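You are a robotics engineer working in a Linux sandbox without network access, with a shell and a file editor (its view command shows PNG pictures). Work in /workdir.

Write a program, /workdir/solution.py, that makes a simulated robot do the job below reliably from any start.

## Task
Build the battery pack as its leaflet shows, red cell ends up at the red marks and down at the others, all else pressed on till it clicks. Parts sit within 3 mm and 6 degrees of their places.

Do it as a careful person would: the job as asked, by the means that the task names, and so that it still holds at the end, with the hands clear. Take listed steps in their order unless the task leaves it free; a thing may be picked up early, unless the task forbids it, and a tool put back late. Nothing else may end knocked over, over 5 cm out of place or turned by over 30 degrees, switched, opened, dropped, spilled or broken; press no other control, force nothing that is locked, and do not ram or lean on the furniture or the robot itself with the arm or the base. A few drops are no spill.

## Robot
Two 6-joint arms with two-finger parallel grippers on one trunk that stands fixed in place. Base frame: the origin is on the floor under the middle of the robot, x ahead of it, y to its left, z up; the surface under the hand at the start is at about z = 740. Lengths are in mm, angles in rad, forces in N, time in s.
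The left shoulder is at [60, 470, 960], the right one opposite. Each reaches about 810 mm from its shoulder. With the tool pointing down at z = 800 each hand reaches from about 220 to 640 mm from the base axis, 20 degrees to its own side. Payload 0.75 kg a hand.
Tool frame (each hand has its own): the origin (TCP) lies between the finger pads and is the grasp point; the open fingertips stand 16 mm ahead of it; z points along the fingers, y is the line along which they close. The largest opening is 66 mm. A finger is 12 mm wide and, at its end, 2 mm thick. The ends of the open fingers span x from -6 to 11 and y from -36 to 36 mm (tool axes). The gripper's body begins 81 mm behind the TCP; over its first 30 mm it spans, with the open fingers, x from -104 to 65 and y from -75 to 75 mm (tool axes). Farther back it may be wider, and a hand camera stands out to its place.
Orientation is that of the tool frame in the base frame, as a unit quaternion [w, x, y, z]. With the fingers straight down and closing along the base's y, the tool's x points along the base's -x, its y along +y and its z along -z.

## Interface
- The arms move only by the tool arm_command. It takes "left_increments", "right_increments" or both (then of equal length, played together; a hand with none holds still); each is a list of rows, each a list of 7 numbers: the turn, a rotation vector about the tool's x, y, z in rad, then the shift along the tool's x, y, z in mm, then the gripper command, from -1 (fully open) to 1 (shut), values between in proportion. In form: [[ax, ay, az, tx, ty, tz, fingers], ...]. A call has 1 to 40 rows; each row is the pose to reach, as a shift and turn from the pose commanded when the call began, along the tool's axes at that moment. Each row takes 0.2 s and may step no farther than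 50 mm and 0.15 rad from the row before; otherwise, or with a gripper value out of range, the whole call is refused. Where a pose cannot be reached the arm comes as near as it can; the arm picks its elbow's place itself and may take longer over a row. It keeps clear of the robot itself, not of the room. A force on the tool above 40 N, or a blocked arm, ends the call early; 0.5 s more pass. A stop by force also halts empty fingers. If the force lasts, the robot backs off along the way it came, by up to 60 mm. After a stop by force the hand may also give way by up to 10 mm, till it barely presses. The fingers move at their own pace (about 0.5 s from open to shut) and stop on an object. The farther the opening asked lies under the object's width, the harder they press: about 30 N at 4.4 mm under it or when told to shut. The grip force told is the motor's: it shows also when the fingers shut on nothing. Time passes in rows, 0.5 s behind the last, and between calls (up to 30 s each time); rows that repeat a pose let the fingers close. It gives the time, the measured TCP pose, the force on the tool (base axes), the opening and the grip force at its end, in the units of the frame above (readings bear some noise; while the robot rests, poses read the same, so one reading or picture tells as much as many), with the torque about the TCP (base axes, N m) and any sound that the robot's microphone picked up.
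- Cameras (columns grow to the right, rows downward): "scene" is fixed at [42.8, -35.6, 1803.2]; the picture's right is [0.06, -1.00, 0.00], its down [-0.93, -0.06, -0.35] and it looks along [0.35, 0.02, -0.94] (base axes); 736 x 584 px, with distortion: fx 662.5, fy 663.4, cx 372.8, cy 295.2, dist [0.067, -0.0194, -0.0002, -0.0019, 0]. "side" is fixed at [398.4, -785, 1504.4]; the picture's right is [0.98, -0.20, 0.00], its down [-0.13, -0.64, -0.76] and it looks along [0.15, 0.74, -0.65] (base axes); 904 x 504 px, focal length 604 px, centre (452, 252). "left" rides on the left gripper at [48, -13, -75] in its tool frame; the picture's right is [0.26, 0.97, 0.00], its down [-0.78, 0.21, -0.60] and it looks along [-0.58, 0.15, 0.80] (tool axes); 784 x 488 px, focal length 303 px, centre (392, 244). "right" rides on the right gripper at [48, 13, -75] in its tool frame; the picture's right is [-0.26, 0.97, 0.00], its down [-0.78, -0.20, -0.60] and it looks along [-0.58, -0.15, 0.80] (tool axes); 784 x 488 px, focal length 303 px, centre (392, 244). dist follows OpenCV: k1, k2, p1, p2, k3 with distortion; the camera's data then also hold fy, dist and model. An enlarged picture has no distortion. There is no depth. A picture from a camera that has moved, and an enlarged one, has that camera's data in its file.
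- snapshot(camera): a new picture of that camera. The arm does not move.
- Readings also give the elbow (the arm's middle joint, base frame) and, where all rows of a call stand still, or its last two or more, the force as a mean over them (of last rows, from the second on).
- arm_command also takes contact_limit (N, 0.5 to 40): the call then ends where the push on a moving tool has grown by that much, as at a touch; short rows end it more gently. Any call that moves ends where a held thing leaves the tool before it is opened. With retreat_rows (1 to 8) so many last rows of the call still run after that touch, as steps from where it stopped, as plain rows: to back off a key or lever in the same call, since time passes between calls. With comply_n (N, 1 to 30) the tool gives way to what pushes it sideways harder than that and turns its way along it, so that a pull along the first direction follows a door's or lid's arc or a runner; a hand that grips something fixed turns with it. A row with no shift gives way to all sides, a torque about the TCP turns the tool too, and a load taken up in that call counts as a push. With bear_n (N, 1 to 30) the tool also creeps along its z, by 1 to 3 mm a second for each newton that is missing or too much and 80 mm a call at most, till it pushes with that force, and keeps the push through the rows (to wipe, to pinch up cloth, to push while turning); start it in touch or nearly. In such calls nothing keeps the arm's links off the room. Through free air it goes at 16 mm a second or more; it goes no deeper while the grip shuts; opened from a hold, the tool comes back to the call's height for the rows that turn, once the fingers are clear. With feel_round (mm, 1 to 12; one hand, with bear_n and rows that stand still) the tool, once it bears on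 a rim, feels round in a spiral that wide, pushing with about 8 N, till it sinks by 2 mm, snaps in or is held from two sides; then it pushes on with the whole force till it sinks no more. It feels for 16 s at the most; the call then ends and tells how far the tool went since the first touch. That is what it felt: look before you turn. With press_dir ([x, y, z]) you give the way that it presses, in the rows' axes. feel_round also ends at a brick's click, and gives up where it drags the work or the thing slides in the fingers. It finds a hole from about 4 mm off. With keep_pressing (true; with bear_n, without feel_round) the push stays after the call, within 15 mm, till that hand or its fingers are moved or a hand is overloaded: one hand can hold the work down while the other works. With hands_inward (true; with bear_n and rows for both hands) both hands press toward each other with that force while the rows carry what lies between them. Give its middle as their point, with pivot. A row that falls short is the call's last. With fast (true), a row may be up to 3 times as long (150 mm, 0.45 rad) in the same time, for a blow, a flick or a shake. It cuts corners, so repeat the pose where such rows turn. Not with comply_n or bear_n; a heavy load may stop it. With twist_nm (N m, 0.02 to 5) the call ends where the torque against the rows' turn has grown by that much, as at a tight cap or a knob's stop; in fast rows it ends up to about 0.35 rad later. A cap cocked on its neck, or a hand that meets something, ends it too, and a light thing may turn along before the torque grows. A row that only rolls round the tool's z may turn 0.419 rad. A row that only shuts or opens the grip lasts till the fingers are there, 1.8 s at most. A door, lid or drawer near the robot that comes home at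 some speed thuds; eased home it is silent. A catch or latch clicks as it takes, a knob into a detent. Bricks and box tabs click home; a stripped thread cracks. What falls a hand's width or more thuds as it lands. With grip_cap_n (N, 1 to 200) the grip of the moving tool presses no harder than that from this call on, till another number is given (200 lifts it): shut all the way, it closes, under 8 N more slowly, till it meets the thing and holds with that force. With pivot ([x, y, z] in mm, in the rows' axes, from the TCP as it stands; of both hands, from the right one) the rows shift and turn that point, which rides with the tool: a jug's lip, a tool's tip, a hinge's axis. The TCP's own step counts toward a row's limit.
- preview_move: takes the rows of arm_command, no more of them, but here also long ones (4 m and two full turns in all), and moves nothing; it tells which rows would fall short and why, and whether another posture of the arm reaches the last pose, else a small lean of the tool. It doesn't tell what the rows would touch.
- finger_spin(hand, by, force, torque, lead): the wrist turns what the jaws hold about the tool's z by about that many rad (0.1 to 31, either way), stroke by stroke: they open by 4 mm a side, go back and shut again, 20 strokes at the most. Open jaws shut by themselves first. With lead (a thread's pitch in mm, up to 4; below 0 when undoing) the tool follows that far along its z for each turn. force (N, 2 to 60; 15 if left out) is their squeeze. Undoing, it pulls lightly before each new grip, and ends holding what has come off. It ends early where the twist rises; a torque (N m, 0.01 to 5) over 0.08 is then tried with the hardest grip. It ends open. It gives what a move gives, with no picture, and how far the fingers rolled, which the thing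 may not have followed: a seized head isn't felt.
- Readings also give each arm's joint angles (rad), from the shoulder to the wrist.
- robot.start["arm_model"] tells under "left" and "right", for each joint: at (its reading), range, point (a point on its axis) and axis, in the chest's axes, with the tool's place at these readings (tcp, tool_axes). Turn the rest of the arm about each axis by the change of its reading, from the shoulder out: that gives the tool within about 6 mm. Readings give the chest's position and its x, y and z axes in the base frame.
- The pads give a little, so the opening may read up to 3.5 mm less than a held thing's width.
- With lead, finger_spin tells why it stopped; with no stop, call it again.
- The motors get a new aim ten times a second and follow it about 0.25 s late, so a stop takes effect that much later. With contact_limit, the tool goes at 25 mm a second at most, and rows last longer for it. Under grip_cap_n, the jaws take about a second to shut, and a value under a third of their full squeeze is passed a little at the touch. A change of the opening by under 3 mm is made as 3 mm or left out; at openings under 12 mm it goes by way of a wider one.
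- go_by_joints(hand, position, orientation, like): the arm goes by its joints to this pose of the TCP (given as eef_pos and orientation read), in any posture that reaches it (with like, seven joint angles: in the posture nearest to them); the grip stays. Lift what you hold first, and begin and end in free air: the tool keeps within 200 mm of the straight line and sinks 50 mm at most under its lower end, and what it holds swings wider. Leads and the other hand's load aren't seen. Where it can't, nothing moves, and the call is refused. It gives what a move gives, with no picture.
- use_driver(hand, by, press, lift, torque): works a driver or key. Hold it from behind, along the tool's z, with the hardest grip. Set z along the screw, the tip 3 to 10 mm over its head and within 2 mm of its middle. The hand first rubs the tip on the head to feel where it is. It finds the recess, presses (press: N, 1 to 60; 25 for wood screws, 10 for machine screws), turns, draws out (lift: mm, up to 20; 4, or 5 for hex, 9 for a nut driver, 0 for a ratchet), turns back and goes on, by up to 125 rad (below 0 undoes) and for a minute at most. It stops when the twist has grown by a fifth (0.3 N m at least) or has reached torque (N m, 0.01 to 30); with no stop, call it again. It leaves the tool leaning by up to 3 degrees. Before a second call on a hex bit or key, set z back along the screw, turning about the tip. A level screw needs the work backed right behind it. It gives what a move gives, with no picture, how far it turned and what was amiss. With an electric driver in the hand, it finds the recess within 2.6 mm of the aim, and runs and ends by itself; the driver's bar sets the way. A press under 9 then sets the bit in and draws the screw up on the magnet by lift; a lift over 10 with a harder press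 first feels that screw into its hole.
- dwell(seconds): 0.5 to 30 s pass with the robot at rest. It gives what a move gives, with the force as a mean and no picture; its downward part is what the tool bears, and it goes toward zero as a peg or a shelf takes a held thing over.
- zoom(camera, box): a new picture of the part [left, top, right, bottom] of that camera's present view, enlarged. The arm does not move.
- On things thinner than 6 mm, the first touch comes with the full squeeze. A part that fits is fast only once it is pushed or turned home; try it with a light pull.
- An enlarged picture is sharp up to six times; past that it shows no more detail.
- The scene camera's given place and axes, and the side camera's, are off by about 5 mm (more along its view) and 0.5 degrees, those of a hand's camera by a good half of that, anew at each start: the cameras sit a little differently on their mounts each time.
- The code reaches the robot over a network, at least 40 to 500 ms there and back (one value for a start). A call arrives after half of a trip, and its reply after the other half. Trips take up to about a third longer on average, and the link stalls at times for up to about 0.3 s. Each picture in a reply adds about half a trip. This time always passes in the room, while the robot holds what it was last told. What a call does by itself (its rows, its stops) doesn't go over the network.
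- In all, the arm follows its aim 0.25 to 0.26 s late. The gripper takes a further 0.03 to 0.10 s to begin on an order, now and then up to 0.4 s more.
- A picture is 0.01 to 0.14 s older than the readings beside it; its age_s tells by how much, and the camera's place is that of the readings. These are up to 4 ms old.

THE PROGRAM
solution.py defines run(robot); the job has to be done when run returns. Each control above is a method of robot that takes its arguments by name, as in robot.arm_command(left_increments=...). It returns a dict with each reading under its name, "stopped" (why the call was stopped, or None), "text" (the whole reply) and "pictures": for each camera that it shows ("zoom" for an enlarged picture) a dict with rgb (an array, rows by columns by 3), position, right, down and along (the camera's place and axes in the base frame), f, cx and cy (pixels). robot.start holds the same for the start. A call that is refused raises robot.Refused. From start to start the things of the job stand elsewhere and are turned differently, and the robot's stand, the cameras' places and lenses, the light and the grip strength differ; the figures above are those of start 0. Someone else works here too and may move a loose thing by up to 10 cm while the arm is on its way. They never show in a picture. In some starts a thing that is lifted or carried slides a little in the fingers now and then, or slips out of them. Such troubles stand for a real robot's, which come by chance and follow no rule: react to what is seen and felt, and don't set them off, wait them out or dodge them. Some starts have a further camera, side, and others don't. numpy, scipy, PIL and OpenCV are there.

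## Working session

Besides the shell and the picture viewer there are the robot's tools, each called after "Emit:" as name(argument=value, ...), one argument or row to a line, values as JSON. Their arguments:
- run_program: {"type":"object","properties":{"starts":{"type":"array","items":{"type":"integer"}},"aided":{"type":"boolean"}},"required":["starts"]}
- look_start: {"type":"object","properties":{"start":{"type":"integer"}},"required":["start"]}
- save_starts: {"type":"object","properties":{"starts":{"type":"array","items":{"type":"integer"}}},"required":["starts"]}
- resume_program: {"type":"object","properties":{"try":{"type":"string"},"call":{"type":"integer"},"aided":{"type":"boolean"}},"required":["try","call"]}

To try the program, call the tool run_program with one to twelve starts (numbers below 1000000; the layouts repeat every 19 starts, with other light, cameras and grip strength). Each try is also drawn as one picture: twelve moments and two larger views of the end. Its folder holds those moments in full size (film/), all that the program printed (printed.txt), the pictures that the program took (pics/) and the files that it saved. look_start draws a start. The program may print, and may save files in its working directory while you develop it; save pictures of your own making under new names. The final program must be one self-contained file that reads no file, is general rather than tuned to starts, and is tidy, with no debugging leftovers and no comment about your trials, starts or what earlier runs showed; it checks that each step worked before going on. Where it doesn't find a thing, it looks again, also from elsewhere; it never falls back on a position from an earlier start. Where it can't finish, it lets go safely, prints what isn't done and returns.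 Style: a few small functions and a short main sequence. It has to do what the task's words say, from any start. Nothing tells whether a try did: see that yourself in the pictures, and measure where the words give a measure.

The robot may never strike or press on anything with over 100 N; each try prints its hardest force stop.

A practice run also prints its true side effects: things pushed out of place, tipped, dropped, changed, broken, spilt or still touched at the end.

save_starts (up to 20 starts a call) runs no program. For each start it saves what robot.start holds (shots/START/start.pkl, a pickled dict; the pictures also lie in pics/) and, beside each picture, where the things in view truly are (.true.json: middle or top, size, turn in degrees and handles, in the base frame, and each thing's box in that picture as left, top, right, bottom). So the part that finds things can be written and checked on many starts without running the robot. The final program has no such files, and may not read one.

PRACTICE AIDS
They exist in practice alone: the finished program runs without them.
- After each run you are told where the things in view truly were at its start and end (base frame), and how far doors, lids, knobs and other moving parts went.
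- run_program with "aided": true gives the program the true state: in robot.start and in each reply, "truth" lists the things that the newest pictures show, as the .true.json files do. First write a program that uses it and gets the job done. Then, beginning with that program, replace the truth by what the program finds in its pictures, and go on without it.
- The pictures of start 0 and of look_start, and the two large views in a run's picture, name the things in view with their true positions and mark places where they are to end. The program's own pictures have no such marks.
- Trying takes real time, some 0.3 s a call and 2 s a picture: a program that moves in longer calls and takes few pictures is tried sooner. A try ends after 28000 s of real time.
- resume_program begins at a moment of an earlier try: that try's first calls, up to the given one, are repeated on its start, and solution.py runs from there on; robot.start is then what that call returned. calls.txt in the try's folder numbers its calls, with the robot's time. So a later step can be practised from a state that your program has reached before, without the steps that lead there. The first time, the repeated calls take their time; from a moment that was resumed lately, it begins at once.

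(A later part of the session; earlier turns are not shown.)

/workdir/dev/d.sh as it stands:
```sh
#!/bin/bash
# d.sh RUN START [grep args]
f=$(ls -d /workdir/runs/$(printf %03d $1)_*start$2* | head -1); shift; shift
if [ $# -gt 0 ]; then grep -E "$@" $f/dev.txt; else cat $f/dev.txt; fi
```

Emit:
run_program(
  starts=[43,51,57,65],
)

```text
start 43: the program ran to its end; ended at 1493 s after 1276 calls; force stops 0; side effects: none; picture: runs/031_start43/film.png
truly, at the start (base frame, mm): battery cell middle [538.0, 169.0, 783.0], turned -123.0 degrees; battery cell middle [556.0, 40.0, 783.0], turned -90.0 degrees; battery cell middle [459.0, 79.0, 783.0], turned -122.0 degrees; battery cell middle [496.0, 232.0, 783.0], turned -90.0 degrees; battery cell middle [556.0, 88.0, 783.0], turned -90.0 degrees; battery cell middle [496.0, 136.0, 783.0], turned -90.0 degrees; battery cell middle [556.0, 136.0, 783.0], turned -90.0 degrees; battery cell middle [397.0, 57.0, 783.0], turned 171.0 degrees; battery cell middle [556.0, 232.0, 783.0], turned -90.0 degrees; battery cell middle [496.0, 184.0, 783.0], turned -90.0 degrees; protection board middle [466.0, -270.0, 767.0], turned -90.0 degrees; blade fuse middle [394.0, 3.0, 756.0], turned -45.0 degrees; terminal block middle [322.0, -103.0, 765.0], turned -143.0 degrees; charge gauge middle [634.0, 227.0, 752.0], turned -84.0 degrees; battery lid middle [592.0, -204.0, 781.0], turned -83.0 degrees; release button middle [403.0, -76.0, 758.0], turned -45.0 degrees
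truly, at the end (base frame, mm): battery cell middle [504.0, -117.0, 787.0], turned 153.0 degrees; battery cell middle [504.0, -97.0, 787.0], turned -29.0 degrees; battery cell middle [523.0, -34.0, 787.0], turned -100.0 degrees; battery cell middle [503.0, -55.0, 787.0], turned -53.0 degrees; battery cell middle [525.0, -117.0, 787.0], turned -153.0 degrees; battery cell middle [503.0, -75.0, 787.0], turned -165.0 degrees; battery cell middle [525.0, -96.0, 787.0], turned -55.0 degrees; battery cell middle [502.0, -34.0, 787.0], turned 155.0 degrees; battery cell middle [524.0, -54.0, 787.0], turned -45.0 degrees; battery cell middle [524.0, -76.0, 787.0], turned -120.0 degrees; protection board middle [514.0, -75.0, 827.0], turned -88.0 degrees; blade fuse middle [513.0, -41.0, 836.0], turned 92.0 degrees; terminal block middle [514.0, -75.0, 839.0], turned 90.0 degrees; charge gauge middle [514.0, -109.0, 839.0], turned -89.0 degrees; battery lid middle [514.0, -75.0, 825.0], turned -89.0 degrees; release button middle [513.0, -21.0, 853.0], turned 91.0 degrees

start 51: the program ran to its end; ended at 1705 s after 1227 calls; force stops 0; side effects: none; picture: runs/031_start51/film.png
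truly, at the start (base frame, mm): battery cell middle [556.0, 234.0, 783.0], turned -90.0 degrees; battery cell middle [556.0, 90.0, 783.0], turned -90.0 degrees; battery cell middle [400.0, 142.0, 783.0], turned -161.0 degrees; battery cell middle [496.0, 282.0, 783.0], turned -90.0 degrees; battery cell middle [537.0, 151.0, 783.0], turned 48.0 degrees; battery cell middle [457.0, 202.0, 783.0], turned -169.0 degrees; battery cell middle [556.0, 186.0, 783.0], turned -90.0 degrees; battery cell middle [421.0, 57.0, 783.0], turned 115.0 degrees; battery cell middle [556.0, 282.0, 783.0], turned -90.0 degrees; battery cell middle [460.0, 254.0, 783.0], turned -177.0 degrees; protection board middle [466.0, -220.0, 767.0], turned -90.0 degrees; blade fuse middle [311.0, -29.0, 756.0], turned 163.0 degrees; terminal block middle [599.0, 45.0, 765.0], turned -71.0 degrees; charge gauge middle [354.0, -64.0, 759.0], turned -60.0 degrees; battery lid middle [582.0, -187.0, 781.0], turned -106.0 degrees; release button middle [279.0, 18.0, 749.0], turned -156.0 degrees
truly, at the end (base frame, mm): battery cell middle [526.0, 15.0, 787.0], turned -92.0 degrees; battery cell middle [522.0, -48.0, 787.0], turned -160.0 degrees; battery cell middle [523.0, -27.0, 788.0], turned 135.0 degrees; battery cell middle [503.0, -4.0, 787.0], turned -16.0 degrees; battery cell middle [502.0, -26.0, 787.0], turned 75.0 degrees; battery cell middle [520.0, -69.0, 787.0], turned 50.0 degrees; battery cell middle [501.0, -46.0, 787.0], turned -29.0 degrees; battery cell middle [505.0, 16.0, 787.0], turned 54.0 degrees; battery cell middle [525.0, -6.0, 787.0], turned -48.0 degrees; battery cell middle [499.0, -67.0, 787.0], turned 16.0 degrees; protection board middle [513.0, -26.0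, 827.0], turned -93.0 degrees; blade fuse middle [515.0, 8.0, 836.0], turned 86.0 degrees; terminal block middle [512.0, -26.0, 839.0], turned -94.0 degrees; charge gauge middle [511.0, -60.0, 839.0], turned -94.0 degrees; battery lid middle [513.0, -26.0, 825.0], turned -95.0 degrees; release button middle [174.0, 41.0, 54.0], turned -105.0 degrees
setback: the button is not in the fingers
setback: the button is not where it was
setback: the button is not where it was
setback: the button is out of reach
setback: the button is out of reach
setback: the button is out of reach
setback: the button is not seen clearly
setback: the button is out of reach
setback: the button is out of reach
not done: button

start 57: the program ran to its end; ended at 1423 s after 1135 calls; force stops 0; side effects: none; picture: runs/031_start57/film.png
truly, at the start (base frame, mm): battery cell middle [578.0, 238.0, 783.0], turned -18.0 degrees; battery cell middle [556.0, 90.0, 783.0], turned -90.0 degrees; battery cell middle [473.0, 125.0, 783.0], turned 41.0 degrees; battery cell middle [496.0, 282.0, 783.0], turned -90.0 degrees; battery cell middle [654.0, 113.0, 749.0], turned -85.0 degrees; battery cell middle [466.0, 191.0, 783.0], turned 149.0 degrees; battery cell middle [556.0, 186.0, 783.0], turned -90.0 degrees; battery cell middle [496.0, 90.0, 783.0], turned -90.0 degrees; battery cell middle [556.0, 282.0, 783.0], turned -90.0 degrees; battery cell middle [456.0, 252.0, 783.0], turned -130.0 degrees; protection board middle [466.0, -220.0, 767.0], turned -90.0 degrees; blade fuse middle [605.0, -8.0, 756.0], turned 27.0 degrees; terminal block middle [313.0, 50.0, 765.0], turned 7.0 degrees; charge gauge middle [618.0, 199.0, 759.0], turned -11.0 degrees;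 battery lid middle [467.0, -336.0, 781.0], turned 4.0 degrees; release button middle [327.0, 94.0, 758.0], turned -164.0 degrees
truly, at the end (base frame, mm): battery cell middle [390.0, -117.0, 783.0], turned -120.0 degrees; battery cell middle [556.0, 90.0, 783.0], turned -90.0 degrees; battery cell middle [506.0, -29.0, 787.0], turned -46.0 degrees; battery cell middle [496.0, 282.0, 783.0], turned -90.0 degrees; battery cell middle [654.0, 113.0, 749.0], turned -85.0 degrees; battery cell middle [507.0, 13.0, 788.0], turned 121.0 degrees; battery cell middle [556.0, 186.0, 783.0], turned -90.0 degrees; battery cell middle [526.0, -30.0, 787.0], turned -155.0 degrees; battery cell middle [556.0, 282.0, 783.0], turned -90.0 degrees; battery cell middle [528.0, 12.0, 787.0], turned 134.0 degrees; protection board middle [466.0, -220.0, 767.0], turned -90.0 degrees; blade fuse middle [388.0, 51.0, 760.0], turned 178.0 degrees; terminal block middle [313.0, 50.0, 765.0], turned 7.0 degrees; charge gauge middle [618.0, 199.0, 759.0], turned -11.0 degrees; battery lid middle [467.0, -336.0, 781.0], turned 3.0 degrees; release button middle [327.0, 94.0, 758.0], turned -164.0 degrees
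setback: the cell is not in its place
setback: the cell does not go in
setback: the cell does not go in
setback: the cell is not in the fingers
setback: the cell does not go in
setback: the cell does not go in
setback: the cell does not go in
setback: the cell does not go in
not done: cell, cell, cell, cell, cell, cell, cell, board, fuse, terminal block, gauge, lid, button, button

start 65: the program ran to its end; ended at 1863 s after 1354 calls; force stops 0; side effects: none; picture: runs/031_start65/film.png
truly, at the start (base frame, mm): battery cell middle [598.0, 288.0, 783.0], turned 139.0 degrees; battery cell middle [556.0, 140.0, 783.0], turned -90.0 degrees; battery cell middle [515.0, 205.0, 783.0], turned 106.0 degrees; battery cell middle [496.0, 332.0, 783.0], turned -90.0 degrees; battery cell middle [584.0, 193.0, 783.0], turned 167.0 degrees; battery cell middle [471.0, 233.0, 783.0], turned 24.0 degrees; battery cell middle [556.0, 236.0, 783.0], turned -90.0 degrees; battery cell middle [450.0, 138.0, 783.0], turned -6.0 degrees; battery cell middle [556.0, 332.0, 783.0], turned -90.0 degrees; battery cell middle [496.0, 284.0, 783.0], turned -90.0 degrees; protection board middle [466.0, -170.0, 767.0], turned -90.0 degrees; blade fuse middle [293.0, -103.0, 750.0], turned -5.0 degrees; terminal block middle [355.0, 244.0, 765.0], turned 42.0 degrees; charge gauge middle [372.0, 356.0, 759.0], turned 88.0 degrees; battery lid middle [338.0, 3.0, 781.0], turned -108.0 degrees; release button middle [443.0, -10.0, 758.0], turned 134.0 degrees
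truly, at the end (base frame, mm): battery cell middle [523.0, 59.0, 787.0], turned 107.0 degrees; battery cell middle [502.0, -4.0, 787.0], turned -120.0 degrees; battery cell middle [502.0, 59.0, 787.0], turned 106.0 degrees; battery cell middle [502.0, 38.0, 787.0], turned -55.0 degrees; battery cell middle [502.0, 17.0, 787.0], turned -173.0 degrees; battery cell middle [523.0, -25.0, 787.0], turned -84.0 degrees; battery cell middle [523.0, 38.0, 787.0], turned -43.0 degrees; battery cell middle [523.0, 17.0, 787.0], turned 4.0 degrees; battery cell middle [523.0, -4.0, 787.0], turned -47.0 degrees; battery cell middle [502.0, -25.0, 787.0], turned 177.0 degrees; protection board middle [512.0, 17.0, 827.0], turned -90.0 degrees; blade fuse middle [512.0, 51.0, 835.0], turned 91.0 degrees; terminal block middle [512.0, 17.0, 839.0], turned 90.0 degrees; charge gauge middle [512.0, -17.0, 839.0], turned -90.0 degrees; battery lid middle [512.0, 17.0, 825.0], turned -90.0 degrees; release button middle [512.0, -37.0, 853.0], turned -90.0 degrees
setback: the cell is not seen clearly
setback: the cell is not where it was
setback: the cell is not where it was
```

```bash
cd /workdir; bash d.sh 31 57 | sed -n '/BUILT 4/,$p' | cut -c1-200 | head -60
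```

```text
(no output)
```

View /workdir/runs/031_start43/film.png

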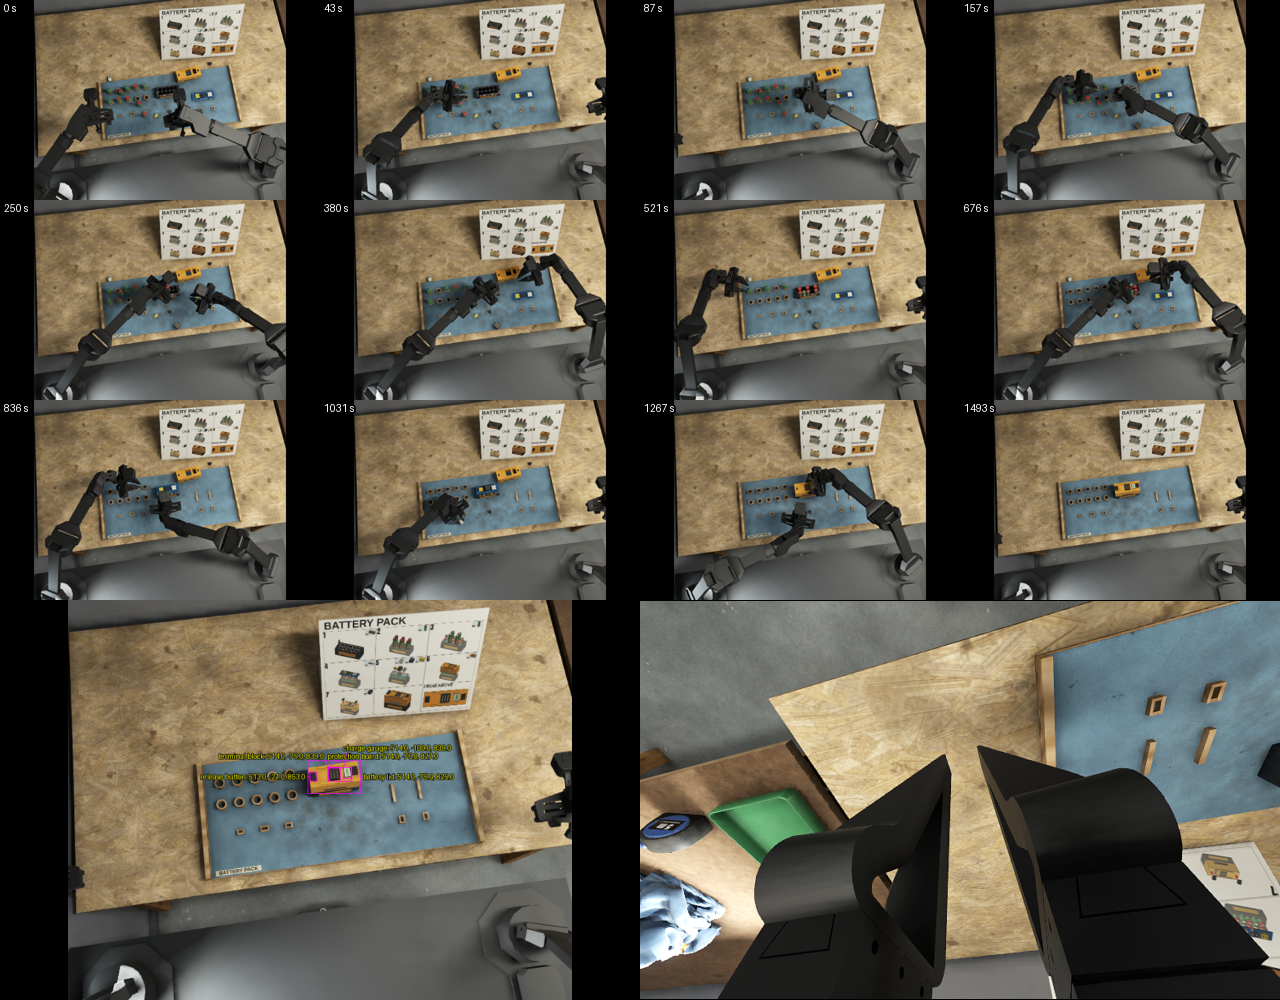

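```bash
cd /workdir && bash d.sh 31 57 'TAKEN|LAID|BUILT|STOCK|SETBACK|inspect|PUSH|!!|heard' | grep -v "fit SETBACK" | cut -c1-210 | head -40
```

```text
82 102s STOCK holder [  0.    0.  -88.6] [512.7 -22.  751. ] li[ 473 -327  780] bo[ 471 -212  765] ce[462 195 784] ce[451 255 784] ce[648 122 749] ce[471 130 784] ce[494  96 784] ce[571 243 784] ce[552 192 784]
103 150s TAKEN holder right relay 4.7 w 54 53.3 lean38 head91 camup tiltY0 [513. -22. 751.] -> lean38 head-0 camup tiltY0 [ 386. -112.  751.] tip [-2.7 -0.  30. ]
124 177s LAID holder [ 387.3 -111.2  789.1]
141 200s TAKEN fuse right relay 1.8 w 21.0 19.8 lean54 head27 camdn tiltY0 [602.   3. 756.] -> lean36 head30 camup tiltY0 [387.  54. 760.] tip [0.1 1.9 2.5]
161 225s LAID fuse [387.9  57.2 760.5]
179 248s TAKEN holder right final 6.7 w 54 53.3 lean38 head0 camup tiltY-0 [ 387. -111.  751.] -> lean38 head91 camup tiltY-0 [513. -22. 751.] tip [-3.3  0.  29.8]
201 276s LAID holder [513.6 -21.6 789.1]
221 302s TAKEN cell left final 6.9 w 18.4 16.8 lean37 head22 camup tiltY0 [462. 195. 783.] -> lean37 head1 camup tiltY0 [502.  20. 788.] tip [ 0.  -2.9 17. ]
252 336s   inspect [ 0.1 -0.4 -1.3] [ 0.5 -0.5  0.6]
252 336s BUILT 1 cell
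272 362s TAKEN cell left final 5.5 w 18.4 16.7 lean37 head24 camup tiltY-0 [451. 255. 783.] -> lean37 head-74 camup tiltY0 [524.  21. 787.] tip [-0.  -2.8 18.6]
298 394s   inspect [ 0.2 -0.4 -1.2] [0.  0.  0.8]
298 394s BUILT 2 cell
319 421s TAKEN cell left final 6.8 w 18.4 16.8 lean29 head27 camdn tiltY-0 [471. 130. 783.] -> lean30 head-61 camdn tiltY-0 [505. -21. 788.] tip [ 0.  -2.1 17.8]
354 459s   inspect [-0.1  0.1  1.4] [ 0.2 -0.4  0.7]
354 459s BUILT 3 cell
374 486s TAKEN cell right final 5.5 w 18.4 16.6 lean45 head60 camdn tiltY-0 [494.  96. 783.] -> lean45 head-1 camdn tiltY0 [527. -22. 788.] tip [ 0.  -2.4 14.5]
422 543s inspect SETBACK the cell is not in its place
422 543s confirm SETBACK the cell is not in its place
422 543s insert SETBACK the cell is not in its place
436 549s STOCK holder [  0.   0. -91.] [515.6 -21.8 751. ] li[ 473 -327  780] bo[ 471 -212  766] ce[648 122 749] ce[572 243 784] ce[554  97 784] ce[552 192 784] ce[550 287 784] ce[491 286 784] te[314  53 765] f
456 585s TAKEN cell left final 5.2 w 18.4 16.8 lean37 head-67 camup tiltY-0 [574. 247. 785.] -> lean38 head-31 camup tiltY-0 [526. -22. 788.] tip [-0.  -2.3 18.5]
511 658s insert SETBACK the cell does not go in
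535 689s LAID cell [352.3 199.2 783.5]
547 693s STOCK holder [  0.   -0.  -91.1] [515.5 -21.5 751. ] li[ 473 -327  780] bo[ 471 -212  765] ce[352 197 784] ce[552 192 784] ce[648 122 749] ce[554  97 784] ce[550 287 784] ce[491 286 784] te[314  53 765
571 734s TAKEN cell left final 5.2 w 18.4 16.8 lean37 head-95 camdn tiltY-0 [352. 200. 785.] -> lean38 head-61 camdn tiltY0 [526. -22. 788.] tip [ 0.  -2.  16.6]
625 801s insert SETBACK the cell does not go in
651 831s LAID cell [353.8 196.8 785.3]
663 835s STOCK holder [  0.   -0.  -91.1] [515.2 -21.8 751. ] li[ 474 -327  780] bo[ 471 -212  765] ce[353 196 784] ce[554  97 784] ce[648 122 749] ce[552 192 784] ce[550 287 784] ce[491 286 784] te[314  53 765
683 870s !! stopped arm_command stopped in row 5 (left hand): the held thing left the tool; the commanded pose is now the measured one 
683 870s take SETBACK the cell is not in the fingers
698 878s STOCK holder [  0.    0.  -91.1] [515.2 -21.8 751. ] li[ 474 -327  780] bo[ 471 -212  765] ce[353 194 784] ce[552 192 784] ce[648 122 749] ce[554  97 784] ce[550 287 784] ce[491 286 784] te[314  53 765
715 910s TAKEN cell left final 5.0 w 18.4 16.8 lean45 head-96 camup tiltY1 [353. 194. 783.] -> lean45 head-76 camup tiltY-0 [526. -22. 788.] tip [ 0.   3.9 18.9]
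769 978s insert SETBACK the cell does not go in
791 1005s LAID cell [351.4 199.  783.5]
803 1008s STOCK holder [ -0.   -0.  -91.3] [515.4 -21.8 751. ] li[ 474 -327  780] bo[ 471 -212  765] ce[351 197 784] ce[554  97 784] ce[648 122 749] ce[552 192 784] ce[550 287 784] ce[491 286 784] te[314  53 76
824 1046s TAKEN cell left final 4.9 w 18.4 16.6 lean45 head25 camdn tiltY0 [351. 197. 783.] -> lean45 head-16 camdn tiltY0 [526. -22. 788.] tip [ 0.   3.8 17.9]
878 1111s insert SETBACK the cell does not go in
901 1139s LAID cell [353.4 196.5 783.5]
913 1143s STOCK holder [  0.    0.  -91.4] [515.4 -22.5 751. ] li[ 474 -327  780] bo[ 471 -212  765] ce[353 195 784] ce[554  97 784] ce[648 122 749] ce[552 192 784] ce[550 287 784] ce[491 286 784] te[314  53 76
```

```bash
cd /workdir && bash d.sh 31 51 | sed -n '/BUILT 15/,$p' | grep -v "fit SETBACK\|take SETBACK\|sight" | cut -c1-210 | head -50
```

```text
891 1230s BUILT 15 lid
896 1243s   locate button q0.62 [273.6  18.  748.2] moved [ 1.  -0.1  3.7 -0.5  0.8 -0.3] [903]
902 1252s    lower 5 [0.4 0.2 0.2] [ -0.1   0.5 -28.2] [-0.5, 0.8, 3.4]
909 1259s    lower 6 [ 1.8  1.4 -1.3] [ 1.5 -0.6 -0.5] [-4.8, 6.5, 3.7]
910 1261s    heard  thud
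928 1270s STOCK holder [  0.   -0.  -93.6] [508.2 -24.1 751. ] bu[ 505 -289  758] bu[722 -62 748]
931 1288s   locate button q0.83 [ 504.7 -289.6  756.7] moved [ 1.  -0.   0.4 -0.3 -0.3 -1.4] [938]
936 1296s    lower 4 [-0.3 -0.1 -0.2] [  1.   -1.5 -28.7] [0.5, 1.1, 2.2]
945 1305s    lower 8 [-0.2  0.2  0.3] [0.9 1.3 0.2] [0.1, -0.9, 2.2]
948 1310s TAKEN button right final 3.7 w 22.0 20.7 lean38 head-4 camup tiltY-0 [ 506. -289.  758.] -> lean52 head86 camdn tiltY-0 [512.  30. 852.] tip [-1.7 -0.   6.2]
962 1330s    lower 7 [ 0.1 -0.5 -0.2] [ 0.8  0.2 -6.3] [-5.6, -5.2, 2.8]
979 1349s    press 15 F 33.5 miss [-1.4 -0.2 -0.3] [-0.4  0.6  3.1]
985 1355s   inspect [-0.3  1.6  2.5] [-0.  -0.   1.5]
1001 1377s    lower 11 [-0.2 -0.1  0.1] [0.9 0.1 0.6] [-2.1, 0.8, 2.0]
1009 1385s    heard  snap
1010 1386s    press 9 F 22.0 miss [-0.1  0.1 -0.2] [ 0.1  0.7 -4.9]
1013 1390s   PUSHED left lean29 head-74 camdn tiltY0
1017 1394s   inspect [-0.2  1.3  1.5] [0.  0.2 0.3]
1017 1394s BUILT 16 button
1022 1405s   locate button q0.44 [722.4 -61.6 748.5] moved [ 0.  0. -0.  0.  0.  0.] [1029]
1040 1420s SEARCH [0, 0, 0, 0, 0, 0, 1]
1064 1476s SEARCHED [0, 0, 0, 0, 0, 0, 0]
1064 1476s STOCK holder [  0.   -0.  -94.9] [505.8 -22.3 751. ] bu[546 286 762]
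1067 1483s   locate button q0.43 [545.7 286.4 762. ] moved [-0. -0.  0.  0.  0.  0.] [1074]
1082 1494s SEARCH [0, 0, 0, 0, 0, 0, 1]
1105 1550s SEARCHED [0, 0, 0, 0, 0, 0, 0]
1105 1550s STOCK holder [ -0.    0.  -94.9] [505.8 -22.3 751. ] bu[470  38 759]
1109 1555s   locate button q0.72 [484.5  32.9 759.2] moved [ 36.4 156.1 -10.5  14.8  -5.3  -0.3] [1116]
1112 1566s   locate button q0.64 [484.9  19.4 759.5] moved [ 10.3  15.3   8.1   0.4 -13.5   0.3] [1119]
1115 1570s   locate button q0.72 [483.8   7.3 759. ] moved [-31.1  -5.6 -22.5  -1.1 -12.1  -0.5] [1122]
1118 1579s   locate button q0.78 [483.8   8.3 758.8] moved [-0.   0.1 -0.1  0.   1.  -0.2] [1125]
1133 1584s STOCK holder [  0.   -0.  -94.9] [505.8 -22.3 751. ] bu[484   8 759]
1136 1601s   locate button q0.79 [483.6   7.  758.7] moved [ 0.  -0.4  0.  -0.2 -1.3 -0. ] [1143]
1151 1606s STOCK holder [  0.    0.  -94.9] [505.8 -22.3 751. ] bu[484   7 759]
1154 1623s   locate button q0.80 [483.8   8.2 758.5] moved [-0.   0.1 -0.   0.2  1.2 -0.2] [1161]
1169 1628s STOCK holder [ -0.   -0.  -94.9] [505.8 -22.3 751. ] bu[484   8 759]
1172 1645s   locate button q0.79 [484.6  14.9 758.4] moved [-0.   0.1 -0.   0.8  6.7 -0.1] [1179]
1175 1648s   locate button q0.79 [484.5   8.1 758.1] moved [-0.   0.2  0.1 -0.1 -6.9 -0.3] [1182]
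1178 1652s   locate button q0.80 [485.1  13.1 758. ] moved [ 0.   0.  -0.   0.5  5.1 -0.1] [1185]
1181 1656s   locate button q0.80 [485.4  23.5 758. ] moved [-0.   0.1  0.1  0.3 10.4  0. ] [1188]
1196 1660s STOCK holder [  0.    0.  -94.9] [505.8 -22.3 751. ] bu[485  24 758]
1199 1677s   locate button q0.77 [485.2  25.  758. ] moved [-0.1 -0.6 -0.1 -0.2  1.5 -0. ] [1206]
1214 1682s STOCK holder [  0.   -0.  -94.9] [505.8 -22.3 751. ] bu[485  25 758]
1218 1700s   locate button q0.78 [485.6  26.7 757.9] moved [ 0.  -0.1  0.   0.4  1.6 -0.1] [1225]
```

```bash
cd /workdir && wc -l src/*.py && cat src/g_job.py
```

```text
  157 src/a_geom.py
  189 src/b_fit.py
  114 src/c_parts.py
  218 src/d_scene.py
  354 src/e_arm.py
  138 src/f_plan.py
  262 src/g_job.py
  291 src/h_work.py
 1723 total
# ---------------------------------------------------------------- what is where

STEPS = ([(CELL, shift(x, y, 36.5)) for x, y in HOLES if x % 42 == 0]
         + [(CELL, shift(x, y, 36.5) @ ON_HEAD) for x, y in HOLES if x % 42]
         + [(BOARD, shift(z=70)), (FUSE, shift(-34, 0, 82.1)), (BLOCK, shift(0, 0, 82.1)), (GAUGE, shift(34, 0, 82.1)),
            (LID, shift(z=44.3)), (BUTTON, shift(-54, 0, 100.7)), (BUTTON, shift(54, 0, 100.7))])
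BASES = {CELL: HOLDER, BOARD: HOLDER, FUSE: BOARD, BLOCK: BOARD, GAUGE: BOARD, LID: HOLDER, BUTTON: LID}
HIGH_GROUND = np.maximum(TRUNK, MAT + 85)


class Bench:
    """The arms, the holder with what is built onto it, and the loose parts."""

    def __init__(self, robot):
        self.robot, self.link = robot, Link(robot)
        self.arms = [Arm(self.link, "left"), Arm(self.link, "right")]
        self.survey, self.stands, self.built, self.loose = None, NOTHING, [], []
        self.failed, self.doubts = [], []  # tool poses that did not work, and places where a part was not found

    def things(self, *without):
        return [thing for thing in [self.holder] + self.built + self.loose if thing not in without]

    def heights(self, *without):
        return with_shape(self.survey.fixed, shapes(self.things(*without))) if self.survey else HIGH_GROUND

    def room(self, *without):
        return Room(self.arms, self.heights(*without), self.failed)

    def other(self, arm):
        return self.arms[arm is self.arms[0]]

    def base(self, kind):
        return next(thing for thing in self.things() if thing.kind is BASES[kind])

    def pack(self):
        """The holder with all that is built onto it, in the holder's frame."""
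        return shapes([self.holder] + self.built).at(inv(self.holder.T))

    def move_pack(self, move):
        for thing in [self.holder] + self.built:
            thing.T = move @ thing.T

    def level_pack(self):
        self.move_pack(level(self.holder.T) @ inv(self.holder.T))

    def park(self, *arms):
        for arm in arms:
            arm.travel(arm.home, self.heights())
            if arm.opening != NARROW:
                arm.set_fingers(NARROW)

    def get_ready(self):
        """Find the holder, and calibrate the arms and the scene camera on it."""
        self.park(*self.arms)
        survey = Survey(panorama(self.robot), np.eye(4))
        found = survey.find(HOLDER, 1, [])
        if not found:
            raise Setback("the holder is not in sight")
        self.holder, seen = found[0], level(found[0].T)
        calibrate(self.arms, self.holder, np.maximum(survey.fixed, HIGH_GROUND))
        self.correction, self.site = self.holder.T @ inv(seen), self.holder.T
        self.take_stock()
        self.stands = sum((box(90, 56, -BOARD.stand, 0).at(thing.T) for thing in self.loose if thing.kind is BOARD), NOTHING)
        self.survey.fixed = with_shape(self.survey.fixed, self.stands)

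    def missing(self, kind):
        return sum(step[0] is kind for step in STEPS) - sum(thing.kind is kind for thing in self.things())

    def search(self, least=.8):
        """Look for the missing parts in the survey's view. Tells whether all are found."""
        for kind in PARTS:
            self.loose += self.survey.find(kind, self.missing(kind), self.things(), self.doubts, least)
        return not any(map(self.missing, PARTS))

    def search_by_hand(self):
        """Look for the missing parts with the hands' cameras; failing that, make do with what the scene hints at."""
        scene = self.survey.view
        for arm in self.arms:
            for x in (480, 630, 330):
                spot = np.array([x, 170 * arm.side, MAT])
                arm.travel(facing(spot, 0, (x - 300) / 10 * DEG, 0, 200), np.maximum(self.heights(), HIGH_GROUND))
                self.survey.see(arm.look(spot, 115))
                if self.search():
                    return self.park(arm)
            self.park(arm)
        self.survey.see(scene)
        self.search(.55)

    def take_stock(self):
        """Look over the table for the pack and for all parts that are not yet in it."""
        self.survey = Survey(panorama(self.robot), self.correction)
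        self.survey.fixed = with_shape(self.survey.fixed, self.stands)
        self.level_pack()
        pack, T = self.pack(), self.holder.T
        view = self.survey.view.around(self.holder.middle(), 200)
        turned = [T @ pose(Z * a * DEG) for a in range(-45, 46, 5)]
        here, there = (best_fit(match_resting(view, pack, guesses, radius, 1)) for guesses, radius in (([T], 5), (turned, 120)))
        if there[1] > here[1] + .1:
            self.move_pack(level(there[0]) @ inv(self.holder.T))
        before, self.loose = self.loose, [thing for thing in self.loose if thing.perched]
        self.search()
        heights = self.heights()
        for thing in before:  # what is missing may lie on the pack, if it was last over it
            if self.missing(thing.kind) and not thing.perched and norm((thing.middle() - self.holder.middle())[:2]) < 65:
                thing.T = raised(thing.T, -max(clearance(thing.T[None], thing.kind.corners, heights)[0], 0))
                if all(norm(thing.middle() - place) > 15 for place in self.doubts):
                    self.loose.append(thing)
        if any(map(self.missing, PARTS)):
            self.search_by_hand()

    # ---- choosing moves

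    def barred(self, *things):
        """Where nothing is to be laid down: round the holder's own place, behind it, and near these things."""
        along, across, _ = np.moveaxis(apply(inv(self.site), np.dstack([GRID, GRID[..., 0] * 0])), -1, 0)
        barred = (abs(along) < 105) & (across > -50)
        for thing in things:
            barred |= norm(GRID - thing.middle()[:2], axis=2) < 150
        return barred

    def plan(self, things, goal):
        """The best move that brings one of these parts to the goal, or nearer to it."""
        kind = things[0].kind
        there = self.room(*things[:kind is HOLDER]).rate(kind, goal, slack=kind.drop)
        plans = [Plan(self.arms, thing, self.room(thing).rate(kind, thing.T, there.best().max(0) > NEVER), there)
                 for thing in things]
        for thing in things:
            if max(plan.score for plan in plans) < 3:
                plans.append(relay(thing, self.room(thing), self.barred(), there))
        return max(plans, key=lambda plan: plan.score)

    def blockers(self, thing):
        """The things that have to go before a part can be taken."""
        def ease(*without):
            return self.room(thing, *without).ways_to_take(thing).scores.max()
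        near = [other for other in [self.holder] * (not self.built) + self.loose
                if other is not thing and norm(other.middle() - thing.middle()) < 220]
        enough = min(ease(*near) - .4, 1.2)
        for other in list(near):
            if ease(*(t for t in near if t is not other)) >= enough:
                near.remove(other)
        return near

    def make_way(self, thing):
        """The moves that take away something that bars the way to a part."""
        return [relay(other, self.room(other), self.barred(thing)) for other in self.blockers(thing) if other is not self.holder]

    def cut_off(self):
        """The parts that the grown pack would bar the way to."""
        later = Room(self.arms, with_shape(self.survey.fixed, box(130, 54, 0, 108).at(self.site)))
        bare = Room(self.arms, self.survey.fixed)
        return [thing for thing in self.loose if norm(thing.middle() - self.site[:3, 3]) < 200
                and later.ways_to_take(thing).scores.max() < min(1.2, bare.ways_to_take(thing).scores.max() - .4)]

    def lookouts(self, arm, tool, thing, place):
        """Two poses from which the other hand sees a part over its place, and keeps clear of the hand that works there.

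        The first adds most to what that hand sees itself, the second to what the first sees.
        """
        watcher, spot, lift = self.other(arm), place[:3, 3] + 25 * Z, thing.kind.gates[0] + 4
        poses = np.array([facing(spot, watcher.heading(spot) + watcher.side * a * DEG, lean * DEG, 0, far + norm(thing.kind.size) / 3)
                          for a, lean, far in itertools.product(range(30, -61, -15), (35, 48), (138, 178, 228))])
        busy = cKDTree(np.vstack([apply(raised(tool, height), HAND) for height in (0, 40, 80)]))
        apart = np.array([busy.query(apply(T, HAND))[0].min() for T in poses])
        good = (watcher.ease(poses) > 0) & (clearance(poses, HAND, grown(self.heights(), 8)) > 15)
        poses = poses[good & (apart >= min(45, apart[good].max(initial=0)))]
        if not len(poses):
            raise Setback("there is no place to watch from")
        points = apply(raised(place, lift), thing.kind.shape.edges[::9, :3])
        points = points[points[:, 2] < points[:, 2].min() + 22]
        screen = (GRIPPER + fingers(arm.width())).at(raised(tool, lift)) + shapes(self.built)
        eyes = (poses @ watcher.mount)[:, :3, 3]
        merits = np.array([2 * np.mean(~hidden(points, eye, screen.solids)) for eye in eyes]) - norm(eyes - spot, axis=1) / 200
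        first = (merits + norm(np.cross(unit(eyes - spot), unit((tool @ arm.mount)[:3, 3] - spot)), axis=1)).argmax()
        second = (merits + 1.5 * norm(np.cross(unit(eyes - spot), unit(eyes[first] - spot)), axis=1)).argmax()
        return [poses[first], poses[second]]

    # ---- looking from near by

    def locate(self, thing, view):
        """Find a part in a hand camera's view: as it lay, lying otherwise, or leaning. Tells how well it fits."""
        kind, middle = thing.kind, thing.middle()
        view.screen += shapes(self.things(thing))
        ground = heights_at(self.survey.ground, middle)
        fits = [best_fit(fit for T in [thing.T] + [thing.T @ pose(Z * np.pi)] * (kind is LID)
                         for fit in match_resting(view, kind.shape, [T], 12, 3))]
        for rest in kind.rests * (len(kind.turns) == 2):
            fits += match_resting(view, kind.shape, [kind.lying(turn, *middle[:2], ground) for turn in yaws(kind, rest)], 15, 3)
        if kind.stand:
            fits += match_resting(view, kind.shape, [kind.lying(level(thing.T), *middle[:2], ground)], 15, 3)
        if best_fit(fits)[1] < (.45 if kind is CELL else .58):
            fits += [(T, quality - .07) for T, quality in match_leaning(view, thing)]
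        T, quality = best_fit(fits, .04)
        if quality > .45:
            thing.T = kind.nearest_turn(T, thing.T)
        return quality

    def screen(self, views, things):
        """Tell the views of both hands what may hide things from them. The first view is the working hand's."""
        views[0].screen = views[0].fingers + shapes(things)
        for view in views[1:]:
            view.screen = views[0].screen + views[0].gripper + view.fingers

    def find_pack(self, views):
        """Correct the pack's place by views of it."""
        self.screen(views, self.loose)
        pack, T = self.pack(), self.holder.T
        guesses = [T] + sweep(views, pack, [level(T) @ pose(Z * a * DEG) for a in range(-6, 7, 2)], 15, 2)
        found, quality, _ = best_fit((refine(views, pack, G, level(G), ON_THE_MAT) for G in guesses), .08)
        if quality < .3:
            raise Setback("the holder is not where it was")
        self.move_pack(found @ inv(T))

    def find_part(self, views, thing, play):
        """Fit a part that is thought to be at its pose, but may have moved within some play."""
        self.screen(views, self.things(thing))
        shape, T, (guesses, axes, info) = thing.kind.shape, thing.T, play
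        singles = [refine([view], shape, G, T, info, (4, 2.5, 1.6, 1))[0]
                   for view in views for G in sweep([view], shape, guesses, 10, 2, axes)]
        guesses = [T] + sweep(views, shape, guesses, 10, 3, axes) + singles
        thing.T, quality, _ = best_fit((refine(views, shape, G, T, info) for G in guesses), .02)
        return quality

    def sight(self, views, thing, play):
        """Find a part and the pack under it in views from both hands. Gives the share of the part's edges found."""
        base, prior = self.base(thing.kind), thing.T
        self.find_pack(views)
        self.find_part([views[0], views[-1]], thing, play)
        self.screen(views, self.things(thing, base))
        pair = [Thing(base.kind, base.T), thing]
        upright = level(self.holder.T) @ inv(self.holder.T) @ base.T
        share = line_up(views, pair, [(upright, ON_THE_MAT), (prior, play[2])])
        self.move_pack(pair[0].T @ inv(base.T))
        if thing.kind is LID and thing.T[2, 3] < MAT + 70:
            self.find_plugs(views[0], thing)
        return share

    def find_plugs(self, view, lid):
        """Take the pack to be where the lid's windows show the plugs, as these have to pass through them."""
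        view.screen, offsets = view.fingers + lid.shape(), []
        info = spread(np.array([.3, .3, 2]), np.array([2, 2, .1]))
        for plug in (thing for thing in self.built if thing.kind in (BLOCK, GAUGE)):
            guesses = [plug.T] + sweep([view], plug.kind.shape, [plug.T], 6, 2)
            T, quality, _ = best_fit(refine([view], plug.kind.shape, G, plug.T, info) for G in guesses)
            offsets += [T[:2, 3] - plug.T[:2, 3]] * int(quality > .58)
        self.move_pack(shift(*np.mean(offsets or [(0, 0)], 0)))


ON_THE_MAT = spread(np.array([.4, .4, 3]), np.array([4, 4, 1]))


def in_fingers(tool, T):
    """The play of a part held at T: the poses it may have turned to, the ways it may slide, and how sure its pose is."""
    tip = apply(tool, TIP)
    turned = [pose(tool[:3, 1] * a * DEG, tip) @ pose(at=-tip) @ T for a in range(-36, 37, 3)]
    return turned, tool[:3, [0, 2]].T, spread(np.array([3, 12, 3]), np.array([6, 1.5, 6]), tool[:3, :3])


def in_seat(T):
    """The play of a part that was let go at T: it may lean or stand proud."""
    leaning = [T @ pose(axis * a * DEG) for axis in (X, Y) for a in (0, -12, -6, 6, 12)]
    return leaning, (T[:3, 1], Z), spread(6, np.array([3, 3, 6]))
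```

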